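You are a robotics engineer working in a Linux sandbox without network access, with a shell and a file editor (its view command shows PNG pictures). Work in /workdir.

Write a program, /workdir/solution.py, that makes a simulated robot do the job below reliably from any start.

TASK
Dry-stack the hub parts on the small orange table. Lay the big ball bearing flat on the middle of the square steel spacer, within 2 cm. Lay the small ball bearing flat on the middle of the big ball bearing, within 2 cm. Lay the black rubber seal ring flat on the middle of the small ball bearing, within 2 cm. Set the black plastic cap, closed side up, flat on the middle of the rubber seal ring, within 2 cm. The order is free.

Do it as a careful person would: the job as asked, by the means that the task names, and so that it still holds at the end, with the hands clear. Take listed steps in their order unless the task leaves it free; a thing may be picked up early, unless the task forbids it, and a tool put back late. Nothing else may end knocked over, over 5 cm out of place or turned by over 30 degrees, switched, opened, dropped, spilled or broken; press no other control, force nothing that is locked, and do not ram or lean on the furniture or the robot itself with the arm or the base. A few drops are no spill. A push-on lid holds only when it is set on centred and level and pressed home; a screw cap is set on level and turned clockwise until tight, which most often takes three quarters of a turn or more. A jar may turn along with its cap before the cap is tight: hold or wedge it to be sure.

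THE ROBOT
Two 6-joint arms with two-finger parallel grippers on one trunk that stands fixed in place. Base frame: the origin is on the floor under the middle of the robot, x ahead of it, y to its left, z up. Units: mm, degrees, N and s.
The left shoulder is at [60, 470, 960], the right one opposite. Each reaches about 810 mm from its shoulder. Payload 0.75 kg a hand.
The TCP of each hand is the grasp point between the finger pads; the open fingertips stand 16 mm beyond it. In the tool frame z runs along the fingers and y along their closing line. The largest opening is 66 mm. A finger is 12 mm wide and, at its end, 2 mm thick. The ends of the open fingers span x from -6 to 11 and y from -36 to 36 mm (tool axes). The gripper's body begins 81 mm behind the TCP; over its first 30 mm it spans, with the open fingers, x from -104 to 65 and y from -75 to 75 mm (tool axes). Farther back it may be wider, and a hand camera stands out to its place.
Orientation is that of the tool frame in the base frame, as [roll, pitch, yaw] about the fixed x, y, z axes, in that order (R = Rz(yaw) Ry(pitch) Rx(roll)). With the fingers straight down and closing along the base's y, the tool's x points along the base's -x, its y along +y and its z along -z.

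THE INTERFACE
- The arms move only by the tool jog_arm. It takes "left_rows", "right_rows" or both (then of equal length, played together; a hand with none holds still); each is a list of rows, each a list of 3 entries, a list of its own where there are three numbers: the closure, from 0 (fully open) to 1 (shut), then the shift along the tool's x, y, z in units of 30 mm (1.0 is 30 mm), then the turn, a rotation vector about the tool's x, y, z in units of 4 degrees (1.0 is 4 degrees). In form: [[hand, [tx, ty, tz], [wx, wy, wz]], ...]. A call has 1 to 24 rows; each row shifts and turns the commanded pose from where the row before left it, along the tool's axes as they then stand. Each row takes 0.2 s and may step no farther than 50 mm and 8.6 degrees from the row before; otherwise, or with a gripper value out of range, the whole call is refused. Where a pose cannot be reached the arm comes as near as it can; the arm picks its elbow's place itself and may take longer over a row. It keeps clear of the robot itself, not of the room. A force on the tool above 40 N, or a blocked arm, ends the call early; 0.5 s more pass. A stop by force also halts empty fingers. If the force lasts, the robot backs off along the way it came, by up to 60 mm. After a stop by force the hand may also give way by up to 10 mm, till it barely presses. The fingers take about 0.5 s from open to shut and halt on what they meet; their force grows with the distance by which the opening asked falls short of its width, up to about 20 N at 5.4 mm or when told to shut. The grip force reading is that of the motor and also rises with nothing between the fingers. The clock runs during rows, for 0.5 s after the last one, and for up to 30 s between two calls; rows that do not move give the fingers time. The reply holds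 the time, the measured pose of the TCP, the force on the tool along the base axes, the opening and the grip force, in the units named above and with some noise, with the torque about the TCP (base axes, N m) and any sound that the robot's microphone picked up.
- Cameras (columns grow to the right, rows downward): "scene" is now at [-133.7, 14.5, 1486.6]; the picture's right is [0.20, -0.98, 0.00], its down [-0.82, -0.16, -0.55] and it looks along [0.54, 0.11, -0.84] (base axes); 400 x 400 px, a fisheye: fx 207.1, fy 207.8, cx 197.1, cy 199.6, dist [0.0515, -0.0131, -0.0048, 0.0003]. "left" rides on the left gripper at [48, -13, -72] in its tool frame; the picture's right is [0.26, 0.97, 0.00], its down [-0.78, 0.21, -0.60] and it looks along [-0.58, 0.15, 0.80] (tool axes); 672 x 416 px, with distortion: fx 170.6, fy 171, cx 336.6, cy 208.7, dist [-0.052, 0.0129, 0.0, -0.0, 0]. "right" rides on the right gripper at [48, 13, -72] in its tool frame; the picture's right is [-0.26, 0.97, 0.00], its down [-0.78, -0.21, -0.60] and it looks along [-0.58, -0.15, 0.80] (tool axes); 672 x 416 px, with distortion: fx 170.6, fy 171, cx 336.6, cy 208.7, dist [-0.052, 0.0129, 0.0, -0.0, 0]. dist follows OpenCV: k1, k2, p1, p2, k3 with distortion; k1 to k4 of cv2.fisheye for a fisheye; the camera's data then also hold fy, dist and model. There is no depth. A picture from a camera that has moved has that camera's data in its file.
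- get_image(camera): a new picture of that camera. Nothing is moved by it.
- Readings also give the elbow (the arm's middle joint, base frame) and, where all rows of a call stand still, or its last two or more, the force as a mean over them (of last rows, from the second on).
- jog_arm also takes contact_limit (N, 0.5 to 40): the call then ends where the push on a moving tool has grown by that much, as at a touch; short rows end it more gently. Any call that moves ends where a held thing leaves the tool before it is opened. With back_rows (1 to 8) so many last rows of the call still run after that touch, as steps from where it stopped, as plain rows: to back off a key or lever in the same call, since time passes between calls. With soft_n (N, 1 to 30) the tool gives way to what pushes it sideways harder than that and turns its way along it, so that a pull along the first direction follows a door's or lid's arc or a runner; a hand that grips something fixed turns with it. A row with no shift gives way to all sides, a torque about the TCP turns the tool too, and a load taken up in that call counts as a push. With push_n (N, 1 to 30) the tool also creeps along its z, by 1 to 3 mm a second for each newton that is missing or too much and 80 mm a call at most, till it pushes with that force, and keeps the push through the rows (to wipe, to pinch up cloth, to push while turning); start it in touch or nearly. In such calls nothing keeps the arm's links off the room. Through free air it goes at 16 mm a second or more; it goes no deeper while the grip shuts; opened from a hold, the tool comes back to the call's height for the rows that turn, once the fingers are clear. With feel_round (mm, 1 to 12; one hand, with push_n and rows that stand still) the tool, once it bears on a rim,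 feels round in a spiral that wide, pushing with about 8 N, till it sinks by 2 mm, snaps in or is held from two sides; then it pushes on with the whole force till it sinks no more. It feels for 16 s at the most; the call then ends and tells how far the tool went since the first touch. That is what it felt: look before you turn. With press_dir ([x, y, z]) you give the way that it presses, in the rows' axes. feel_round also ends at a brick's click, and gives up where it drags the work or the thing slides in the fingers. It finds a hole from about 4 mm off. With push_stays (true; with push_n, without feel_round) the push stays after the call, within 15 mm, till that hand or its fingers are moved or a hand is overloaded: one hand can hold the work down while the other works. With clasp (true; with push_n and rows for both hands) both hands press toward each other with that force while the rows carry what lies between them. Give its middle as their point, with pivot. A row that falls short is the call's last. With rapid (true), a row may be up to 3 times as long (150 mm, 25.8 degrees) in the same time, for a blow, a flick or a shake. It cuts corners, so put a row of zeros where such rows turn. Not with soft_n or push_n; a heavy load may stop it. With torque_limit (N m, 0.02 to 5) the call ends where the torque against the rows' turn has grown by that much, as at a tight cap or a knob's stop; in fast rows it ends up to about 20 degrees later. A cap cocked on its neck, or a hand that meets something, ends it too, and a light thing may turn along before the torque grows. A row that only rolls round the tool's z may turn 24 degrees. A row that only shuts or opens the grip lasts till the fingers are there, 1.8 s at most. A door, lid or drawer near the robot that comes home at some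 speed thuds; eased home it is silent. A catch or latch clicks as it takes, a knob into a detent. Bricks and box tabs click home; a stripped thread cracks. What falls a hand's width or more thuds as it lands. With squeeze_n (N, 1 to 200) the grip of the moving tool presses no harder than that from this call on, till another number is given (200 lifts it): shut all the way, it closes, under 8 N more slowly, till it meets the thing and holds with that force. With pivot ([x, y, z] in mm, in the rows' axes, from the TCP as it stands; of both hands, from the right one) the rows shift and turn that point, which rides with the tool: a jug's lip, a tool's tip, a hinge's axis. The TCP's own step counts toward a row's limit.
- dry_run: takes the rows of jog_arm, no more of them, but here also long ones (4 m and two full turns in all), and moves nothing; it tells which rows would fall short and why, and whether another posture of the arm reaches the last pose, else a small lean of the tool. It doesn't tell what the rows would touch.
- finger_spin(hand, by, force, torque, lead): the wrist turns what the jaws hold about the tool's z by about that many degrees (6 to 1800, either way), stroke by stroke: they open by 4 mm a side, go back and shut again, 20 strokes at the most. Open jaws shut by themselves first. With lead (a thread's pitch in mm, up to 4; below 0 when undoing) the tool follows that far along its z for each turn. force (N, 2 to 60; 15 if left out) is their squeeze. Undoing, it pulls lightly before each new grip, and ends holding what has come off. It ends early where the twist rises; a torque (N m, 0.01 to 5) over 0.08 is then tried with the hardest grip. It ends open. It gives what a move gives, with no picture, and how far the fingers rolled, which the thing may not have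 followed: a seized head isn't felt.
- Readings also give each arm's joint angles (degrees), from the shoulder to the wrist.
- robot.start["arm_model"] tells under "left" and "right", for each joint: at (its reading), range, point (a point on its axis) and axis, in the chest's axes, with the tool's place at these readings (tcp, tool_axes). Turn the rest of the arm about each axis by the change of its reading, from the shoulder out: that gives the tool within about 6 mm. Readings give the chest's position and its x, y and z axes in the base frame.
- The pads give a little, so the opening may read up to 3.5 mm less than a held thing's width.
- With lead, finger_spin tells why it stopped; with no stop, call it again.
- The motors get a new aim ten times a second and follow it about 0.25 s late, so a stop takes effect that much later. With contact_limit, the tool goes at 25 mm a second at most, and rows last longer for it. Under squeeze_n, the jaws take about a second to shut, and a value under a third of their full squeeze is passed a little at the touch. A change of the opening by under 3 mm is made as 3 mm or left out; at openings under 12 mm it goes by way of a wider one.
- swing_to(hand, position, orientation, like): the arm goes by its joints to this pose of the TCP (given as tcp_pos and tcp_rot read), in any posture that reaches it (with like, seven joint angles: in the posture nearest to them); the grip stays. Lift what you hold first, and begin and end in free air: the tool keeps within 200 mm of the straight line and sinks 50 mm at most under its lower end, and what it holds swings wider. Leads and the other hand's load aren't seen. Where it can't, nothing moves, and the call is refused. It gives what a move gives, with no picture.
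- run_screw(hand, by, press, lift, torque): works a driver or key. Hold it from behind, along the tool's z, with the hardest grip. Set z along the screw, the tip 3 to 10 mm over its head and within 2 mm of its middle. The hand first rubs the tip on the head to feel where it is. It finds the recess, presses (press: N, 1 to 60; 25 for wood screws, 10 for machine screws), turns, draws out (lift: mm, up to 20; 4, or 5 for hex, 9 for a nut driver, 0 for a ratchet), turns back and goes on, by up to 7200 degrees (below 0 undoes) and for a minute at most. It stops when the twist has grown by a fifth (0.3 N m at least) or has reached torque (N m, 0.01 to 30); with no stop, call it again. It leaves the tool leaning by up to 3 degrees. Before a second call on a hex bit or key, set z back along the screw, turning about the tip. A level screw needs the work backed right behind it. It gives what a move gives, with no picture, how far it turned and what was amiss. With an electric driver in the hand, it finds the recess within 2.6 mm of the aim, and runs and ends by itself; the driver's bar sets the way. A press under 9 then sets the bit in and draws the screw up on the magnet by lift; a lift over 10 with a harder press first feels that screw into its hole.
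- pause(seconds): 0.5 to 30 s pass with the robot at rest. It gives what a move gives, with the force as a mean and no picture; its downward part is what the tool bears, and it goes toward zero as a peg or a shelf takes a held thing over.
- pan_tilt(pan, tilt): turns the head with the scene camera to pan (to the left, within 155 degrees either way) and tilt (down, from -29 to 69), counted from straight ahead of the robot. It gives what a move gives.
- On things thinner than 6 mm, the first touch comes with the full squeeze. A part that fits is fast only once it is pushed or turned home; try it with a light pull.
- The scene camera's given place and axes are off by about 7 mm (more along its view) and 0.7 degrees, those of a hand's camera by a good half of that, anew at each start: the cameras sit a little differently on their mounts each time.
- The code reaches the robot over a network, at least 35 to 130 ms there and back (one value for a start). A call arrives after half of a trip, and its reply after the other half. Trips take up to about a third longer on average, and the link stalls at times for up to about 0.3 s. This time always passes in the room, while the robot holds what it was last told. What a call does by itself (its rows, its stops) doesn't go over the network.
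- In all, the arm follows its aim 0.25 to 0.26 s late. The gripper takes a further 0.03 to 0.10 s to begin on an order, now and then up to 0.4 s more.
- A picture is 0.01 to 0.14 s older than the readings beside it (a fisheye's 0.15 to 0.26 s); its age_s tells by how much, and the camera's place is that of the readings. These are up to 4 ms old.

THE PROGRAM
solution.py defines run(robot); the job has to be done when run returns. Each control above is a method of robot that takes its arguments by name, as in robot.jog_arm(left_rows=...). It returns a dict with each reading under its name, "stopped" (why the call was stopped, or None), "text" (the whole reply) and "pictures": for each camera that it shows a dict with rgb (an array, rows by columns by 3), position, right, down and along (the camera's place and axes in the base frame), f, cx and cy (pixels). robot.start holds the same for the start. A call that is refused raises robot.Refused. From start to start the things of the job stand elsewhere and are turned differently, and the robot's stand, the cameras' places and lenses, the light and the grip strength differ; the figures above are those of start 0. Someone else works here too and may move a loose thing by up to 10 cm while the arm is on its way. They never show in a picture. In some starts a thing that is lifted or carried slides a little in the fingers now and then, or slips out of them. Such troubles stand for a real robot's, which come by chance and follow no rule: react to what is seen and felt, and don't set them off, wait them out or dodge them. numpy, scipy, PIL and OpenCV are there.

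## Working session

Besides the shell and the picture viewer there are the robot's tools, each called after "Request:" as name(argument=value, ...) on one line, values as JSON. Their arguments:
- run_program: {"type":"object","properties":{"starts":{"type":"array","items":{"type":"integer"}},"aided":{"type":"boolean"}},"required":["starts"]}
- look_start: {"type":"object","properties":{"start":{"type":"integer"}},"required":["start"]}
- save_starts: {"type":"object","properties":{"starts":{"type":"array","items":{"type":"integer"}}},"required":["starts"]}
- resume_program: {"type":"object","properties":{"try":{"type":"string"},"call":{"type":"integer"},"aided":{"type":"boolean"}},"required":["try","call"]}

Start 0 reads:
clock: 0.0
left_tcp_pos: [303.0, 185.3, 1152.8]
left_tcp_rot: [179.6, -0.4, 180.0]
left_wrist_force: [-0.1, 1.2, -0.9]
left_wrist_torque: [-0.03, -0.01, 0.01]
left_width: 66.0
left_grip_force: 0.0
left_joint angles: [49.5, 6.7, 0.0, 63.6, 0.1, 110.3, 49.5]
left_elbow: [120.8, 399.0, 1250.8]
right_tcp_pos: [299.8, -470.1, 1157.3]
right_tcp_rot: [179.9, -0.5, -179.9]
right_wrist_force: [0.3, -0.5, -0.2]
right_wrist_torque: [-0.02, 0.02, 0.01]
right_width: 66.0
right_grip_force: 0.0
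right_joint angles: [-0.1, -19.3, 0.0, 91.0, 0.1, 108.9, -0.2]
right_elbow: [17.0, -470.1, 1263.0]
chest position: [-0.1, -0.1, 960.0]
chest axes: [[1.0, 0.0, 0.0], [0.0, 1.0, 0.0], [0.0, 0.0, 1.0]]
head pan, tilt: [11.2, 56.8]
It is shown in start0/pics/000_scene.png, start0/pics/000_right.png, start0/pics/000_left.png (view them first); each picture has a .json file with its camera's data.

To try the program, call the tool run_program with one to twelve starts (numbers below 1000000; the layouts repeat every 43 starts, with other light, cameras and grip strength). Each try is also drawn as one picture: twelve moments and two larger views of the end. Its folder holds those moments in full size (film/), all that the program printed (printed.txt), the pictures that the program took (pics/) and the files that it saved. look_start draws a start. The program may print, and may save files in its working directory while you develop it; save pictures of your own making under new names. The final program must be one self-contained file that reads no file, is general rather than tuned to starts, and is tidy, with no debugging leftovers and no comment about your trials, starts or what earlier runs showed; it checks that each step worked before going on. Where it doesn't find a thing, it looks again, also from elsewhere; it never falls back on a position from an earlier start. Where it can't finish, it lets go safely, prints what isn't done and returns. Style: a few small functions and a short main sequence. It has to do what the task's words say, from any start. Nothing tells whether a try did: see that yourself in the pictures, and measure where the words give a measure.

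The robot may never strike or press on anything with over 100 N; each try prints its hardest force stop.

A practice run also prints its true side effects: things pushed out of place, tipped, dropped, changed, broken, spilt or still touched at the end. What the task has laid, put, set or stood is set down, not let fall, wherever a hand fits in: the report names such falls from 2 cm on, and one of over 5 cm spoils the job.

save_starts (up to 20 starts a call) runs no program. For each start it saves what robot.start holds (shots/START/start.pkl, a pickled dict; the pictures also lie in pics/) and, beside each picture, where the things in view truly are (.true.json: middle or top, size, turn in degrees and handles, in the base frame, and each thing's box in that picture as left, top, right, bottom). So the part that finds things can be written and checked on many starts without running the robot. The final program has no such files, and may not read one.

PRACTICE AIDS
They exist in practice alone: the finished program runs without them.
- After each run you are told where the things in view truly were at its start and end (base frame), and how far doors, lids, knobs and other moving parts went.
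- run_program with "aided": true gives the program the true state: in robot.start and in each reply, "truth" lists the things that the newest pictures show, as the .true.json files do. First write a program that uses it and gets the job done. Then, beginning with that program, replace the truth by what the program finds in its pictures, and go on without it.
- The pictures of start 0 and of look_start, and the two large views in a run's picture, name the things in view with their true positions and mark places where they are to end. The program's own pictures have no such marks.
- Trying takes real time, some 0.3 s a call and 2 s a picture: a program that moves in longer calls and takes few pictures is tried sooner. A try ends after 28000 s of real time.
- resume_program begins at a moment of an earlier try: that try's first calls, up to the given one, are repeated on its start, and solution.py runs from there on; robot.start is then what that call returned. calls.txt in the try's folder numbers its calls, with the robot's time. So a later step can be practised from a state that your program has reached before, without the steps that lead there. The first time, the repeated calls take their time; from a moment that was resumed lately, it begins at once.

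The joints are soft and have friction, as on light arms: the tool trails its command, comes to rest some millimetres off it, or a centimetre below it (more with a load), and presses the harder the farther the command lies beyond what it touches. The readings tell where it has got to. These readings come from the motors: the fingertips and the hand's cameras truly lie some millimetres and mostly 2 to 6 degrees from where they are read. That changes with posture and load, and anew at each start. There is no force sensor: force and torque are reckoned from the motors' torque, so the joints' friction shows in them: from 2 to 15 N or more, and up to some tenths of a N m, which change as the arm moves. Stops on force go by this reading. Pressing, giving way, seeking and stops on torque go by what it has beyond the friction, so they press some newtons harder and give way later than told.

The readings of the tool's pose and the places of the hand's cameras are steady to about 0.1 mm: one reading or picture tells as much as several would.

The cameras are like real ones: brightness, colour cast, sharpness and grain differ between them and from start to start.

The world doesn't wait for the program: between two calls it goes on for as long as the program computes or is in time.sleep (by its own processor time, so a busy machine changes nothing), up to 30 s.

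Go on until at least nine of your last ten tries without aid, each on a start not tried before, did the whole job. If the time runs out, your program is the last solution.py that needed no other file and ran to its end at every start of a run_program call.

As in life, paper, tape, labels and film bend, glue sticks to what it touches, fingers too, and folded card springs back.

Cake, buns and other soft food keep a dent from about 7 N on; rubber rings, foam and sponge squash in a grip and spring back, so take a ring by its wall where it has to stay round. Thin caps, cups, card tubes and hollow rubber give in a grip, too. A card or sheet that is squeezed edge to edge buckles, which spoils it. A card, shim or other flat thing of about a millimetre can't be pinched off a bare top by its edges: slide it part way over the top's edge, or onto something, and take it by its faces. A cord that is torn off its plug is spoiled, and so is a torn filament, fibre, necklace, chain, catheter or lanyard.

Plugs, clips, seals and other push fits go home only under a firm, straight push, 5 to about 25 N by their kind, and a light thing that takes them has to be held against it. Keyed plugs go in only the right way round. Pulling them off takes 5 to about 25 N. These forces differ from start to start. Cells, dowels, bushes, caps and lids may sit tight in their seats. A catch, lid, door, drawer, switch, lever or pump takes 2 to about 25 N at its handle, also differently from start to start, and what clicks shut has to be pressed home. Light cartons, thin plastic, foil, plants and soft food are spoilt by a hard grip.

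```bash
cd /workdir; ls -laR . | head -60; cat start0/pics/*.json; nproc; free -g; python3 -c "import cv2, scipy, numpy; print(cv2.__version__, scipy.__version__, numpy.__version__)"; pip list 2>/dev/null
```

```text
.:
total 16
drwxr-xr-x  4 agent agent 4096 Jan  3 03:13 .
drwxr-xr-x 22 root  root  4096 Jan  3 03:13 ..
drwxr-xr-x  2 agent agent 4096 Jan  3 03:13 pics
drwxr-xr-x  3 agent agent 4096 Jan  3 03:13 start0

./pics:
total 8
drwxr-xr-x 2 agent agent 4096 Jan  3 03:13 .
drwxr-xr-x 4 agent agent 4096 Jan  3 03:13 ..

./start0:
total 12
drwxr-xr-x 3 agent agent 4096 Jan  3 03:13 .
drwxr-xr-x 4 agent agent 4096 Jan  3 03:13 ..
drwxr-xr-x 2 agent agent 4096 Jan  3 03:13 pics

./start0/pics:
total 940
drwxr-xr-x 2 agent agent   4096 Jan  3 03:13 .
drwxr-xr-x 3 agent agent   4096 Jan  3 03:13 ..
-rw-r--r-- 1 agent agent    268 Jan  1  1970 000_left.json
-rw-r--r-- 1 agent agent 350536 Jan  1  1970 000_left.png
-rw-r--r-- 1 agent agent    269 Jan  1  1970 000_right.json
-rw-r--r-- 1 agent agent 393143 Jan  1  1970 000_right.png
-rw-r--r-- 1 agent agent    273 Jan  1  1970 000_scene.json
-rw-r--r-- 1 agent agent 194381 Jan  1  1970 000_scene.png
{"position": [256.4, 172.6, 1225.6], "right": [-0.2555, 0.9668, 0.0073], "down": [0.7793, 0.2014, 0.5934], "along": [0.5723, 0.1573, -0.8049], "f": 170.6, "cx": 336.6, "cy": 208.7, "fy": 171.0, "dist": [-0.052, 0.0129, 0.0, -0.0, 0], "model": "radial", "age_s": 0.089}{"position": [252.8, -458.1, 1230.6], "right": [0.2546, 0.967, -0.0016], "down": [0.781, -0.2046, 0.5901], "along": [0.5703, -0.1515, -0.8074], "f": 170.6, "cx": 336.6, "cy": 208.7, "fy": 171.0, "dist": [-0.052, 0.0129, 0.0, -0.0, 0], "model": "radial", "age_s": 0.076}{"position": [-133.7, 14.5, 1486.6], "right": [0.1951, -0.9808, 0.0], "down": [-0.8206, -0.1632, -0.5477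], "along": [0.5372, 0.1069, -0.8366], "f": 207.1, "cx": 197.1, "cy": 199.6, "fy": 207.8, "dist": [0.0515, -0.0131, -0.0048, 0.0003], "model": "fisheye", "age_s": 0.162}2
               total        used        free      shared  buff/cache   available
Mem:               3           0           3           0           0           3
Swap:              0           0           0
4.12.0 1.16.1 2.3.5
```

View /workdir/start0/pics/000_scene.png

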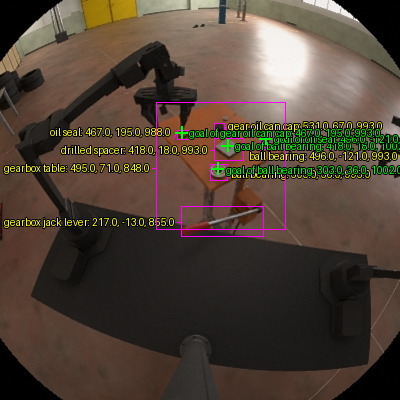

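View /workdir/start0/pics/000_right.png

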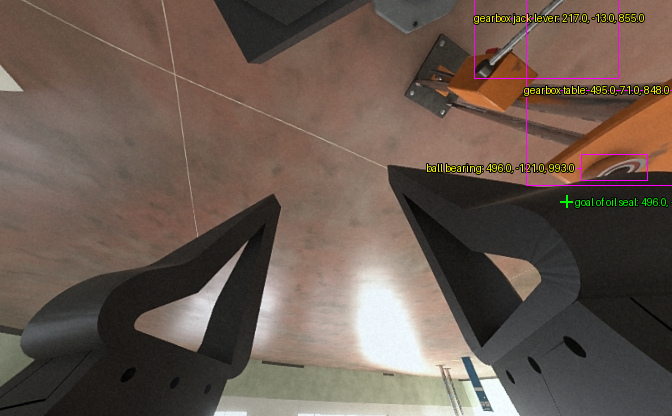

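View /workdir/start0/pics/000_left.png

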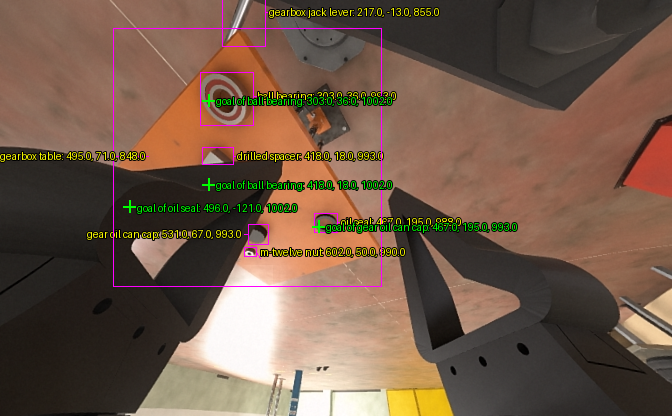

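Request:
save_starts(starts=[0,1,2,3,4,5,6,7,8,9,10,11,12,13,14,15,16,17,18,19])

```text
shots/0: start.pkl, pics/000_scene.true.json, pics/000_right.true.json, pics/000_left.true.json
shots/1: start.pkl, pics/000_scene.true.json, pics/000_right.true.json, pics/000_left.true.json
shots/2: start.pkl, pics/000_scene.true.json, pics/000_right.true.json, pics/000_left.true.json
shots/3: start.pkl, pics/000_scene.true.json, pics/000_right.true.json, pics/000_left.true.json
shots/4: start.pkl, pics/000_scene.true.json, pics/000_right.true.json, pics/000_left.true.json
shots/5: start.pkl, pics/000_scene.true.json, pics/000_right.true.json, pics/000_left.true.json
shots/6: start.pkl, pics/000_scene.true.json, pics/000_right.true.json, pics/000_left.true.json
shots/7: start.pkl, pics/000_scene.true.json, pics/000_right.true.json, pics/000_left.true.json
shots/8: start.pkl, pics/000_scene.true.json, pics/000_right.true.json, pics/000_left.true.json
shots/9: start.pkl, pics/000_scene.true.json, pics/000_right.true.json, pics/000_left.true.json
shots/10: start.pkl, pics/000_scene.true.json, pics/000_right.true.json, pics/000_left.true.json
shots/11: start.pkl, pics/000_scene.true.json, pics/000_right.true.json, pics/000_left.true.json
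shots/12: start.pkl, pics/000_scene.true.json, pics/000_right.true.json, pics/000_left.true.json
shots/13: start.pkl, pics/000_scene.true.json, pics/000_right.true.json, pics/000_left.true.json
shots/14: start.pkl, pics/000_scene.true.json, pics/000_right.true.json, pics/000_left.true.json
shots/15: start.pkl, pics/000_scene.true.json, pics/000_right.true.json, pics/000_left.true.json
shots/16: start.pkl, pics/000_scene.true.json, pics/000_right.true.json, pics/000_left.true.json
shots/17: start.pkl, pics/000_scene.true.json, pics/000_right.true.json, pics/000_left.true.json
shots/18: start.pkl, pics/000_scene.true.json, pics/000_right.true.json, pics/000_left.true.json
shots/19: start.pkl, pics/000_scene.true.json, pics/000_right.true.json, pics/000_left.true.json
```

```bash
cd /workdir; ls -R shots/0; cat shots/0/pics/000_scene.true.json; echo; python3 -c "
import pickle
s=pickle.load(open('shots/0/start.pkl','rb'))
for k,v in s.items():
    if k=='pictures':
        for c,p in v.items():
            print(c,{a:(b if a!='rgb' else b.shape) for a,b in p.items()})
    else: print(k,v)
"
```

```text
shots/0:
pics
start.pkl

shots/0/pics:
000_left.json
000_left.png
000_left.true.json
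000_right.json
000_right.png
000_right.true.json
000_scene.json
000_scene.png
000_scene.true.json
{"time_s": 0.0, "things": [{"name": "ball bearing", "centre": [303.0, 36.0, 993.0], "size": [52.0, 52.0, 16.0], "yaw": -175.0, "tilt": 0, "foot_top_z": [985.0, 1001.0], "box": [210, 164, 227, 180]}, {"name": "drilled spacer", "centre": [418.0, 18.0, 993.0], "size": [66.0, 66.0, 16.0], "yaw": -35.0, "tilt": 0, "foot_top_z": [985.0, 1001.0], "box": [214, 138, 243, 160]}, {"name": "ball bearing", "centre": [496.0, -121.0, 993.0], "size": [42.0, 42.0, 16.0], "yaw": 168.0, "tilt": 0, "foot_top_z": [985.0, 1001.0], "box": [260, 136, 273, 147]}, {"name": "oil seal", "centre": [467.0, 195.0, 988.0], "size": [42.0, 40.0, 7.0], "yaw": -7.0, "tilt": 0, "foot_top_z": [985.0, 992.0], "box": [177, 130, 189, 139]}, {"name": "gear oil can cap", "centre": [531.0, 67.0, 993.0], "size": [39.0, 39.0, 16.0], "yaw": 18.0, "tilt": 0, "foot_top_z": [985.0, 1001.0], "box": [214, 123, 224, 132]}, {"name": "gearbox jack lever", "centre": [217.0, -13.0, 855.0], "handles": [[132.0, 71.0, 925.0]], "moves": "turns", "axis": [-0.71, -0.71, 0.0], "pivot": [356.0, -153.0, 740.0], "now": -0.0, "shut_open": [0.0, 34.0], "box": [181, 206, 263, 236]}, {"name": "m-twelve nut", "centre": [602.0, 50.0, 990.0], "size": [22.0, 19.0, 10.0], "yaw": -45.0, "tilt": 0, "foot_top_z": [985.0, 995.0]}, {"name": "gearbox table", "centre": [495.0, 71.0, 848.0], "moves": "slides", "axis": [0.0, 0.0, 1.0], "now": -0.0, "shut_open": [0.0, 90.0], "box": [156, 102, 285, 229]}]}
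stopped None
text clock: 0.0
left_tcp_pos: [303.0, 185.3, 1152.8]
left_tcp_rot: [179.6, -0.4, 180.0]
left_wrist_force: [-0.1, 1.2, -0.9]
left_wrist_torque: [-0.03, -0.01, 0.01]
left_width: 66.0
left_grip_force: 0.0
left_joint angles: [49.5, 6.7, 0.0, 63.6, 0.1, 110.3, 49.5]
left_elbow: [120.8, 399.0, 1250.8]
right_tcp_pos: [299.8, -470.1, 1157.3]
right_tcp_rot: [179.9, -0.5, -179.9]
right_wrist_force: [0.3, -0.5, -0.2]
right_wrist_torque: [-0.02, 0.02, 0.01]
right_width: 66.0
right_grip_force: 0.0
right_joint angles: [-0.1, -19.3, 0.0, 91.0, 0.1, 108.9, -0.2]
right_elbow: [17.0, -470.1, 1263.0]
chest position: [-0.1, -0.1, 960.0]
chest axes: [[1.0, 0.0, 0.0], [0.0, 1.0, 0.0], [0.0, 0.0, 1.0]]
head pan, tilt: [11.2, 56.8]
clock 0.0
left_tcp_pos [303.0, 185.3, 1152.8]
left_tcp_rot [179.6, -0.4, 180.0]
left_wrist_force [-0.1, 1.2, -0.9]
left_wrist_torque [-0.03, -0.01, 0.01]
left_width 66.0
left_grip_force 0.0
left_joint angles [49.5, 6.7, 0.0, 63.6, 0.1, 110.3, 49.5]
left_elbow [120.8, 399.0, 1250.8]
right_tcp_pos [299.8, -470.1, 1157.3]
right_tcp_rot [179.9, -0.5, -179.9]
right_wrist_force [0.3, -0.5, -0.2]
right_wrist_torque [-0.02, 0.02, 0.01]
right_width 66.0
right_grip_force 0.0
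right_joint angles [-0.1, -19.3, 0.0, 91.0, 0.1, 108.9, -0.2]
right_elbow [17.0, -470.1, 1263.0]
chest position [-0.1, -0.1, 960.0]
chest axes [[1.0, 0.0, 0.0], [0.0, 1.0, 0.0], [0.0, 0.0, 1.0]]
head pan, tilt [11.2, 56.8]
scene {'position': array([-133.7,   14.5, 1486.6]), 'right': array([ 0.1951, -0.9808,  0.    ]), 'down': array([-0.8206, -0.1632, -0.5477]), 'along': array([ 0.5372,  0.1069, -0.8366]), 'f': 207.1, 'cx': 197.1, 'cy': 199.6, 'fy': 207.8, 'dist': array([ 0.0515, -0.0131, -0.0048,  0.0003]), 'model': 'fisheye', 'age_s': 0.162, 'rgb': (400, 400, 3)}
right {'position': array([ 252.8, -458.1, 1230.6]), 'right': array([ 0.2546,  0.967 , -0.0016]), 'down': array([ 0.781 , -0.2046,  0.5901]), 'along': array([ 0.5703, -0.1515, -0.8074]), 'f': 170.6, 'cx': 336.6, 'cy': 208.7, 'fy': 171.0, 'dist': array([-0.052 ,  0.0129,  0.    , -0.    ,  0.    ]), 'model': 'radial', 'age_s': 0.076, 'rgb': (416, 672, 3)}
left {'position': array([ 256.4,  172.6, 1225.6]), 'right': array([-0.2555,  0.9668,  0.0073]), 'down': array([0.7793, 0.2014, 0.5934]), 'along': array([ 0.5723,  0.1573, -0.8049]), 'f': 170.6, 'cx': 336.6, 'cy': 208.7, 'fy': 171.0, 'dist': array([-0.052 ,  0.0129,  0.    , -0.    ,  0.    ]), 'model': 'radial', 'age_s': 0.089, 'rgb': (416, 672, 3)}
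arm_model {'left': {'at': [49.51, 6.67, 0.0, 63.59, 0.05, 110.33, 49.48], 'range': [[-175.0, 175.0], [-104.0, 70.0], [0.0, 0.0], [2.0, 178.0], [-175.0, 175.0], [-105.0, 126.0], [-175.0, 175.0]], 'point': [[60.0, 470.0, -48.0], [60.0, 470.0, 0.0], [60.0, 470.0, 0.0], [121.0, 398.5, 291.0], [243.3, 255.3, 358.6], [304.4, 183.8, 392.4], [303.6, 184.5, 287.7]], 'axis': [[0.0, 0.0, -1.0], [0.7605, 0.6493, 0.0], [0.0, 0.0, 0.0], [0.7605, 0.6493, 0.0], [-0.6111, 0.7158, -0.3378], [0.7607, 0.6491, -0.0009], [0.0073, -0.0072, 0.9999]], 'slides': [False, False, False, False, False, False, False], 'tcp': [303.0, 185.2, 192.7], 'tool_axes': [[-1.0, 0.0, 0.0065], [0.0, 1.0, 0.0072], [-0.0065, 0.0072, -1.0]]}, 'right': {'at': [-0.11, -19.31, 0.0, 91.02, 0.07, 108.85, -0.23], 'range': [[-175.0, 175.0], [-104.0, 70.0], [0.0, 0.0], [2.0, 178.0], [-175.0, 175.0], [-105.0, 126.0], [-175.0, 175.0]], 'point': [[60.0, -470.0, -48.1], [60.0, -470.0, 0.0], [60.0, -470.0, 0.0], [17.0, -469.9, 302.8], [206.9, -470.3, 365.6], [301.8, -470.5, 396.9], [300.8, -470.3, 292.2]], 'axis': [[0.0, 0.0, 1.0], [0.0019, 1.0, 0.0], [0.0, 0.0, 0.0], [0.0019, 1.0, 0.0], [0.9495, -0.0018, 0.3138], [0.0015, 1.0, 0.0012], [-0.0099, 0.0013, -1.0]], 'slides': [False, False, False, False, False, False, False], 'tcp': [299.9, -470.2, 197.2], 'tool_axes': [[-1.0, -0.0017, 0.0091], [-0.0017, 1.0, 0.0013], [-0.0091, 0.0013, -1.0]]}}
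```

```bash
cd /workdir; cat > dump.py <<'E'
import json,pickle,glob,sys
for i in sorted(int(p.split('/')[1]) for p in glob.glob('shots/*')):
    s=pickle.load(open(f'shots/{i}/start.pkl','rb'))
    th={}
    for c in ['scene','left','right']:
        for t in json.load(open(f'shots/{i}/pics/000_{c}.true.json'))['things']:
            th[(t['name'],tuple(t['centre']))]=t
    print('==',i,s['left_tcp_pos'],s['right_tcp_pos'],s['head pan, tilt'],s['chest position'])
    for k,t in sorted(th.items()):
        print('   ',t['name'],t['centre'],t.get('size'),t.get('yaw'),t.get('tilt'),t.get('foot_top_z'))
E
python3 dump.py
```

```text
== 0 [303.0, 185.3, 1152.8] [299.8, -470.1, 1157.3] [11.2, 56.8] [-0.1, -0.1, 960.0]
    ball bearing [303.0, 36.0, 993.0] [52.0, 52.0, 16.0] -175.0 0 [985.0, 1001.0]
    ball bearing [496.0, -121.0, 993.0] [42.0, 42.0, 16.0] 168.0 0 [985.0, 1001.0]
    drilled spacer [418.0, 18.0, 993.0] [66.0, 66.0, 16.0] -35.0 0 [985.0, 1001.0]
    gear oil can cap [531.0, 67.0, 993.0] [39.0, 39.0, 16.0] 18.0 0 [985.0, 1001.0]
    gearbox jack lever [217.0, -13.0, 855.0] None None None None
    gearbox table [495.0, 71.0, 848.0] None None None None
    m-twelve nut [602.0, 50.0, 990.0] [22.0, 19.0, 10.0] -45.0 0 [985.0, 995.0]
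    oil seal [467.0, 195.0, 988.0] [42.0, 40.0, 7.0] -7.0 0 [985.0, 992.0]
== 1 [259.3, 131.2, 1152.4] [279.9, -76.2, 1151.9] [-22.5, 53.8] [-0.0, 0.0, 960.1]
    ball bearing [335.0, 85.0, 993.0] [52.0, 52.0, 16.0] 17.0 0 [985.0, 1001.0]
    ball bearing [350.0, -112.0, 993.0] [42.0, 42.0, 16.0] 105.0 0 [985.0, 1001.0]
    drilled spacer [454.0, 48.0, 993.0] [66.0, 66.0, 16.0] 85.0 0 [985.0, 1001.0]
    gear oil can cap [459.0, -94.0, 993.0] [39.0, 39.0, 16.0] 63.0 0 [985.0, 1001.0]
    gearbox jack lever [244.0, 138.0, 855.0] None None None None
    gearbox table [500.0, 0.0, 848.0] None None None None
    m-twelve nut [563.0, -90.0, 990.0] [22.0, 19.0, 10.0] -90.0 0 [985.0, 995.0]
    oil seal [417.0, 141.0, 988.0] [42.0, 40.0, 7.0] -162.0 0 [985.0, 992.0]
== 2 [282.0, 71.2, 1151.4] [266.7, -114.3, 1151.3] [-24.3, 63.7] [0.0, 0.1, 960.0]
    ball bearing [381.0, 56.0, 993.0] [52.0, 52.0, 16.0] 6.0 0 [985.0, 1001.0]
    ball bearing [410.0, -109.0, 993.0] [42.0, 42.0, 16.0] 149.0 0 [985.0, 1001.0]
    drilled spacer [509.0, -47.0, 993.0] [66.0, 66.0, 16.0] -8.0 0 [985.0, 1001.0]
    gear oil can cap [562.0, -129.0, 993.0] [39.0, 39.0, 16.0] -140.0 0 [985.0, 1001.0]
    gearbox jack lever [294.0, 88.0, 855.0] None None None None
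    gearbox table [550.0, -50.0, 848.0] None None None None
    m-twelve nut [613.0, -140.0, 990.0] [22.0, 19.0, 10.0] -90.0 0 [985.0, 995.0]
    oil seal [379.0, -7.0, 988.0] [42.0, 40.0, 7.0] -176.0 0 [985.0, 992.0]
== 3 [310.0, 173.1, 1151.9] [270.3, -105.6, 1151.9] [24.7, 47.8] [-0.1, -0.0, 960.1]
    ball bearing [346.0, -75.0, 993.0] [42.0, 42.0, 16.0] 158.0 0 [985.0, 1001.0]
    ball bearing [383.0, 85.0, 993.0] [52.0, 52.0, 16.0] -74.0 0 [985.0, 1001.0]
    drilled spacer [488.0, 78.0, 993.0] [66.0, 66.0, 16.0] -147.0 0 [985.0, 1001.0]
    gear oil can cap [573.0, -106.0, 993.0] [39.0, 39.0, 16.0] -162.0 0 [985.0, 1001.0]
    gearbox jack lever [244.0, 138.0, 855.0] None None None None
    gearbox table [500.0, 0.0, 848.0] None None None None
    m-twelve nut [678.0, -90.0, 990.0] [22.0, 19.0, 10.0] -90.0 0 [985.0, 995.0]
    oil seal [646.0, 127.0, 988.0] [42.0, 40.0, 7.0] -144.0 0 [985.0, 992.0]
== 4 [266.2, 116.7, 1151.6] [280.2, -79.5, 1155.0] [-21.4, 68.4] [-0.0, -0.0, 960.1]
    ball bearing [327.0, 106.0, 993.0] [52.0, 52.0, 16.0] 78.0 0 [985.0, 1001.0]
    ball bearing [337.0, -72.0, 993.0] [42.0, 42.0, 16.0] 85.0 0 [985.0, 1001.0]
    drilled spacer [427.0, 99.0, 993.0] [66.0, 66.0, 16.0] 116.0 0 [985.0, 1001.0]
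    gear oil can cap [485.0, -133.0, 993.0] [39.0, 39.0, 16.0] -10.0 0 [985.0, 1001.0]
    gearbox jack lever [244.0, 138.0, 855.0] None None None None
    gearbox table [500.0, 0.0, 848.0] None None None None
    m-twelve nut [559.0, -90.0, 990.0] [22.0, 19.0, 10.0] -90.0 0 [985.0, 995.0]
    oil seal [550.0, 84.0, 988.0] [42.0, 40.0, 7.0] -65.0 0 [985.0, 992.0]
== 5 [299.9, 469.7, 1157.5] [296.1, -195.2, 1152.7] [13.9, 21.8] [-0.0, 0.1, 960.0]
    ball bearing [372.0, -161.0, 993.0] [42.0, 42.0, 16.0] -48.0 0 [985.0, 1001.0]
    ball bearing [406.0, -59.0, 993.0] [52.0, 52.0, 16.0] -41.0 0 [985.0, 1001.0]
    drilled spacer [528.0, -84.0, 993.0] [66.0, 66.0, 16.0] 27.0 0 [985.0, 1001.0]
    gear oil can cap [500.0, -176.0, 993.0] [39.0, 39.0, 16.0] -38.0 0 [985.0, 1001.0]
    gearbox jack lever [294.0, 88.0, 855.0] None None None None
    gearbox table [550.0, -50.0, 848.0] None None None None
    m-twelve nut [616.0, -140.0, 990.0] [22.0, 19.0, 10.0] -90.0 0 [985.0, 995.0]
    oil seal [475.0, 53.0, 988.0] [42.0, 40.0, 7.0] -46.0 0 [985.0, 992.0]
== 6 [281.8, 72.3, 1151.4] [305.6, -180.5, 1151.9] [-11.7, 30.5] [-0.0, -0.0, 959.9]
    ball bearing [378.0, 73.0, 993.0] [52.0, 52.0, 16.0] -170.0 0 [985.0, 1001.0]
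    ball bearing [424.0, -165.0, 993.0] [42.0, 42.0, 16.0] 129.0 0 [985.0, 1001.0]
    drilled spacer [465.0, -48.0, 993.0] [66.0, 66.0, 16.0] 105.0 0 [985.0, 1001.0]
    gear oil can cap [641.0, -178.0, 993.0] [39.0, 39.0, 16.0] -110.0 0 [985.0, 1001.0]
    gearbox jack lever [294.0, 88.0, 855.0] None None None None
    gearbox table [550.0, -50.0, 848.0] None None None None
    m-twelve nut [700.0, -140.0, 990.0] [22.0, 19.0, 10.0] -90.0 0 [985.0, 995.0]
    oil seal [571.0, 9.0, 988.0] [42.0, 40.0, 7.0] 111.0 0 [985.0, 992.0]
== 7 [257.2, 135.3, 1152.5] [277.4, -84.8, 1151.2] [-24.8, 33.4] [0.2, 0.0, 959.9]
    ball bearing [343.0, 83.0, 993.0] [52.0, 52.0, 16.0] 14.0 0 [985.0, 1001.0]
    ball bearing [425.0, -102.0, 993.0] [42.0, 42.0, 16.0] -120.0 0 [985.0, 1001.0]
    drilled spacer [588.0, 27.0, 993.0] [66.0, 66.0, 16.0] 87.0 0 [985.0, 1001.0]
    gear oil can cap [596.0, -78.0, 993.0] [39.0, 39.0, 16.0] -120.0 0 [985.0, 1001.0]
    gearbox jack lever [244.0, 138.0, 855.0] None None None None
    gearbox table [500.0, 0.0, 848.0] None None None None
    m-twelve nut [683.0, -90.0, 990.0] [22.0, 19.0, 10.0] -90.0 0 [985.0, 995.0]
    oil seal [571.0, 142.0, 988.0] [42.0, 40.0, 7.0] -131.0 0 [985.0, 992.0]
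== 8 [266.4, 115.8, 1152.2] [298.6, -191.4, 1152.6] [-11.6, 46.4] [0.0, -0.1, 960.1]
    ball bearing [334.0, 75.0, 993.0] [52.0, 52.0, 16.0] -76.0 0 [985.0, 1001.0]
    ball bearing [346.0, -105.0, 993.0] [42.0, 42.0, 16.0] 47.0 0 [985.0, 1001.0]
    drilled spacer [444.0, -25.0, 993.0] [66.0, 66.0, 16.0] -109.0 0 [985.0, 1001.0]
    gear oil can cap [501.0, -200.0, 993.0] [39.0, 39.0, 16.0] -106.0 0 [985.0, 1001.0]
    gearbox jack lever [244.0, 88.0, 855.0] None None None None
    gearbox table [500.0, -50.0, 848.0] None None None None
    m-twelve nut [585.0, -140.0, 990.0] [22.0, 19.0, 10.0] -90.0 0 [985.0, 995.0]
    oil seal [482.0, 98.0, 988.0] [42.0, 40.0, 7.0] -119.0 0 [985.0, 992.0]
== 9 [299.9, 470.3, 1157.6] [257.3, -134.4, 1153.0] [1.5, 36.9] [-0.1, 0.0, 960.0]
    ball bearing [371.0, 30.0, 993.0] [52.0, 52.0, 16.0] 23.0 0 [985.0, 1001.0]
    ball bearing [437.0, -63.0, 993.0] [42.0, 42.0, 16.0] -102.0 0 [985.0, 1001.0]
    drilled spacer [534.0, -88.0, 993.0] [66.0, 66.0, 16.0] -113.0 0 [985.0, 1001.0]
    gear oil can cap [536.0, -183.0, 993.0] [39.0, 39.0, 16.0] -46.0 0 [985.0, 1001.0]
    gearbox jack lever [244.0, 88.0, 855.0] None None None None
    gearbox table [500.0, -50.0, 848.0] None None None None
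    m-twelve nut [645.0, -140.0, 990.0] [22.0, 19.0, 10.0] -90.0 0 [985.0, 995.0]
    oil seal [452.0, 85.0, 988.0] [42.0, 40.0, 7.0] 165.0 0 [985.0, 992.0]
== 10 [268.8, 110.1, 1152.8] [275.0, -93.3, 1152.2] [-4.6, 17.6] [-0.0, 0.0, 959.9]
    ball bearing [428.0, 189.0, 993.0] [52.0, 52.0, 16.0] 104.0 0 [985.0, 1001.0]
    ball bearing [474.0, -90.0, 993.0] [42.0, 42.0, 16.0] 96.0 0 [985.0, 1001.0]
    drilled spacer [463.0, 13.0, 993.0] [66.0, 66.0, 16.0] -29.0 0 [985.0, 1001.0]
    gear oil can cap [558.0, -58.0, 993.0] [39.0, 39.0, 16.0] -6.0 0 [985.0, 1001.0]
    gearbox jack lever [294.0, 188.0, 855.0] None None None None
    gearbox table [550.0, 50.0, 848.0] None None None None
    m-twelve nut [620.0, -40.0, 990.0] [22.0, 19.0, 10.0] -90.0 0 [985.0, 995.0]
    oil seal [490.0, 104.0, 988.0] [42.0, 40.0, 7.0] 10.0 0 [985.0, 992.0]
== 11 [272.9, 99.6, 1152.5] [259.7, -129.2, 1151.7] [6.5, 47.9] [0.1, 0.0, 959.8]
    ball bearing [335.0, 148.0, 993.0] [52.0, 52.0, 16.0] 94.0 0 [985.0, 1001.0]
    ball bearing [428.0, -113.0, 993.0] [42.0, 42.0, 16.0] 98.0 0 [985.0, 1001.0]
    drilled spacer [359.0, 39.0, 993.0] [66.0, 66.0, 16.0] -102.0 0 [985.0, 1001.0]
    gear oil can cap [492.0, -124.0, 993.0] [39.0, 39.0, 16.0] -167.0 0 [985.0, 1001.0]
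    gearbox jack lever [244.0, 138.0, 855.0] None None None None
    gearbox table [500.0, 0.0, 848.0] None None None None
    m-twelve nut [563.0, -90.0, 990.0] [22.0, 19.0, 10.0] -90.0 0 [985.0, 995.0]
    oil seal [444.0, 85.0, 988.0] [42.0, 40.0, 7.0] 107.0 0 [985.0, 992.0]
== 12 [261.2, 127.1, 1151.8] [263.7, -121.7, 1152.5] [-8.2, 47.9] [-0.1, 0.2, 960.1]
    ball bearing [351.0, 141.0, 993.0] [52.0, 52.0, 16.0] 154.0 0 [985.0, 1001.0]
    ball bearing [383.0, -114.0, 993.0] [42.0, 42.0, 16.0] -8.0 0 [985.0, 1001.0]
    drilled spacer [417.0, 28.0, 993.0] [66.0, 66.0, 16.0] 11.0 0 [985.0, 1001.0]
    gear oil can cap [519.0, -143.0, 993.0] [39.0, 39.0, 16.0] 15.0 0 [985.0, 1001.0]
    gearbox jack lever [244.0, 138.0, 855.0] None None None None
    gearbox table [500.0, 0.0, 848.0] None None None None
    m-twelve nut [576.0, -90.0, 990.0] [22.0, 19.0, 10.0] -90.0 0 [985.0, 995.0]
    oil seal [549.0, 91.0, 988.0] [42.0, 40.0, 7.0] 150.0 0 [985.0, 992.0]
== 13 [256.4, 137.3, 1151.7] [267.4, -113.4, 1151.0] [-7.2, 32.4] [-0.1, 0.1, 960.0]
    ball bearing [583.0, -24.0, 993.0] [52.0, 52.0, 16.0] -9.0 0 [985.0, 1001.0]
    ball bearing [630.0, 72.0, 993.0] [42.0, 42.0, 16.0] -27.0 0 [985.0, 1001.0]
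    drilled spacer [457.0, 83.0, 993.0] [66.0, 66.0, 16.0] 55.0 0 [985.0, 1001.0]
    gear oil can cap [416.0, 176.0, 993.0] [39.0, 39.0, 16.0] -46.0 0 [985.0, 1001.0]
    gearbox table [450.0, 50.0, 848.0] None None None None
    m-twelve nut [363.0, 140.0, 990.0] [22.0, 19.0, 10.0] 90.0 0 [985.0, 995.0]
    oil seal [445.0, -92.0, 988.0] [42.0, 40.0, 7.0] -60.0 0 [985.0, 992.0]
== 14 [267.6, 114.0, 1152.0] [270.1, -105.8, 1151.7] [-7.3, 59.9] [0.0, -0.1, 959.9]
    ball bearing [439.0, -49.0, 993.0] [42.0, 42.0, 16.0] -145.0 0 [985.0, 1001.0]
    ball bearing [457.0, 53.0, 993.0] [52.0, 52.0, 16.0] -37.0 0 [985.0, 1001.0]
    drilled spacer [569.0, 61.0, 993.0] [66.0, 66.0, 16.0] 23.0 0 [985.0, 1001.0]
    gear oil can cap [573.0, -55.0, 993.0] [39.0, 39.0, 16.0] 6.0 0 [985.0, 1001.0]
    gearbox jack lever [294.0, 188.0, 855.0] None None None None
    gearbox table [550.0, 50.0, 848.0] None None None None
    m-twelve nut [640.0, -40.0, 990.0] [22.0, 19.0, 10.0] -90.0 0 [985.0, 995.0]
    oil seal [480.0, 182.0, 988.0] [42.0, 40.0, 7.0] 130.0 0 [985.0, 992.0]
== 15 [276.8, 88.3, 1151.1] [255.7, -135.7, 1152.3] [-1.7, 47.1] [-0.0, -0.1, 959.9]
    ball bearing [376.0, 52.0, 993.0] [52.0, 52.0, 16.0] -2.0 0 [985.0, 1001.0]
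    ball bearing [412.0, -66.0, 993.0] [42.0, 42.0, 16.0] 168.0 0 [985.0, 1001.0]
    drilled spacer [622.0, 23.0, 993.0] [66.0, 66.0, 16.0] -27.0 0 [985.0, 1001.0]
    gear oil can cap [526.0, -95.0, 993.0] [39.0, 39.0, 16.0] -66.0 0 [985.0, 1001.0]
    gearbox jack lever [244.0, 138.0, 855.0] None None None None
    gearbox table [500.0, 0.0, 848.0] None None None None
    oil seal [527.0, 105.0, 988.0] [42.0, 40.0, 7.0] -135.0 0 [985.0, 992.0]
== 16 [260.5, 128.3, 1175.7] [274.5, -94.5, 1152.0] [5.3, 36.3] [-0.1, -0.1, 960.1]
    ball bearing [388.0, -100.0, 993.0] [42.0, 42.0, 16.0] -171.0 0 [985.0, 1001.0]
    ball bearing [393.0, 142.0, 993.0] [52.0, 52.0, 16.0] 157.0 0 [985.0, 1001.0]
    drilled spacer [445.0, 31.0, 993.0] [66.0, 66.0, 16.0] -153.0 0 [985.0, 1001.0]
    gear oil can cap [458.0, -61.0, 993.0] [39.0, 39.0, 16.0] -59.0 0 [985.0, 1001.0]
    gearbox jack lever [294.0, 188.0, 855.0] None None None None
    gearbox table [550.0, 50.0, 848.0] None None None None
    m-twelve nut [614.0, -40.0, 990.0] [22.0, 19.0, 10.0] -90.0 0 [985.0, 995.0]
    oil seal [586.0, 169.0, 988.0] [42.0, 40.0, 7.0] -79.0 0 [985.0, 992.0]
== 17 [272.5, 101.9, 1152.3] [301.1, -187.3, 1152.4] [22.3, 37.8] [-0.0, -0.1, 959.9]
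    ball bearing [345.0, 84.0, 993.0] [52.0, 52.0, 16.0] 22.0 0 [985.0, 1001.0]
    ball bearing [369.0, -135.0, 993.0] [42.0, 42.0, 16.0] -176.0 0 [985.0, 1001.0]
    drilled spacer [399.0, -18.0, 993.0] [66.0, 66.0, 16.0] -49.0 0 [985.0, 1001.0]
    gear oil can cap [453.0, -136.0, 993.0] [39.0, 39.0, 16.0] -3.0 0 [985.0, 1001.0]
    gearbox jack lever [244.0, 138.0, 855.0] None None None None
    gearbox table [500.0, 0.0, 848.0] None None None None
    m-twelve nut [574.0, -90.0, 990.0] [22.0, 19.0, 10.0] -90.0 0 [985.0, 995.0]
    oil seal [423.0, 74.0, 988.0] [42.0, 40.0, 7.0] -15.0 0 [985.0, 992.0]
== 18 [260.2, 127.9, 1151.9] [269.4, -109.0, 1152.4] [-23.8, 55.2] [-0.2, 0.1, 960.0]
    ball bearing [376.0, 127.0, 993.0] [52.0, 52.0, 16.0] -105.0 0 [985.0, 1001.0]
    ball bearing [401.0, -102.0, 993.0] [42.0, 42.0, 16.0] 9.0 0 [985.0, 1001.0]
    drilled spacer [350.0, -21.0, 993.0] [66.0, 66.0, 16.0] 158.0 0 [985.0, 1001.0]
    gear oil can cap [561.0, 6.0, 993.0] [39.0, 39.0, 16.0] 139.0 0 [985.0, 1001.0]
    gearbox jack lever [244.0, 138.0, 855.0] None None None None
    gearbox table [500.0, 0.0, 848.0] None None None None
    m-twelve nut [667.0, -90.0, 990.0] [22.0, 19.0, 10.0] -90.0 0 [985.0, 995.0]
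    oil seal [612.0, 117.0, 988.0] [42.0, 40.0, 7.0] 40.0 0 [985.0, 992.0]
== 19 [275.7, 92.6, 1152.0] [265.5, -117.2, 1152.2] [-15.3, 26.0] [-0.2, 0.2, 960.0]
    ball bearing [323.0, -119.0, 993.0] [42.0, 42.0, 16.0] -38.0 0 [985.0, 1001.0]
    ball bearing [388.0, 139.0, 993.0] [52.0, 52.0, 16.0] 45.0 0 [985.0, 1001.0]
    drilled spacer [358.0, 21.0, 993.0] [66.0, 66.0, 16.0] 43.0 0 [985.0, 1001.0]
    gear oil can cap [513.0, -108.0, 993.0] [39.0, 39.0, 16.0] 10.0 0 [985.0, 1001.0]
    gearbox jack lever [244.0, 138.0, 855.0] None None None None
    gearbox table [500.0, 0.0, 848.0] None None None None
    m-twelve nut [575.0, -90.0, 990.0] [22.0, 19.0, 10.0] -90.0 0 [985.0, 995.0]
    oil seal [502.0, 100.0, 988.0] [42.0, 40.0, 7.0] 87.0 0 [985.0, 992.0]
```

```bash
cd /workdir; python3 -c "
import pickle,numpy as np,cv2
ims=[pickle.load(open(f'shots/{i}/start.pkl','rb'))['pictures']['scene']['rgb'] for i in range(20)]
g=np.vstack([np.hstack(ims[r*5:r*5+5]) for r in range(4)])
cv2.imwrite('v.png',g[...,::-1])
"
```

```text
(no output)
```

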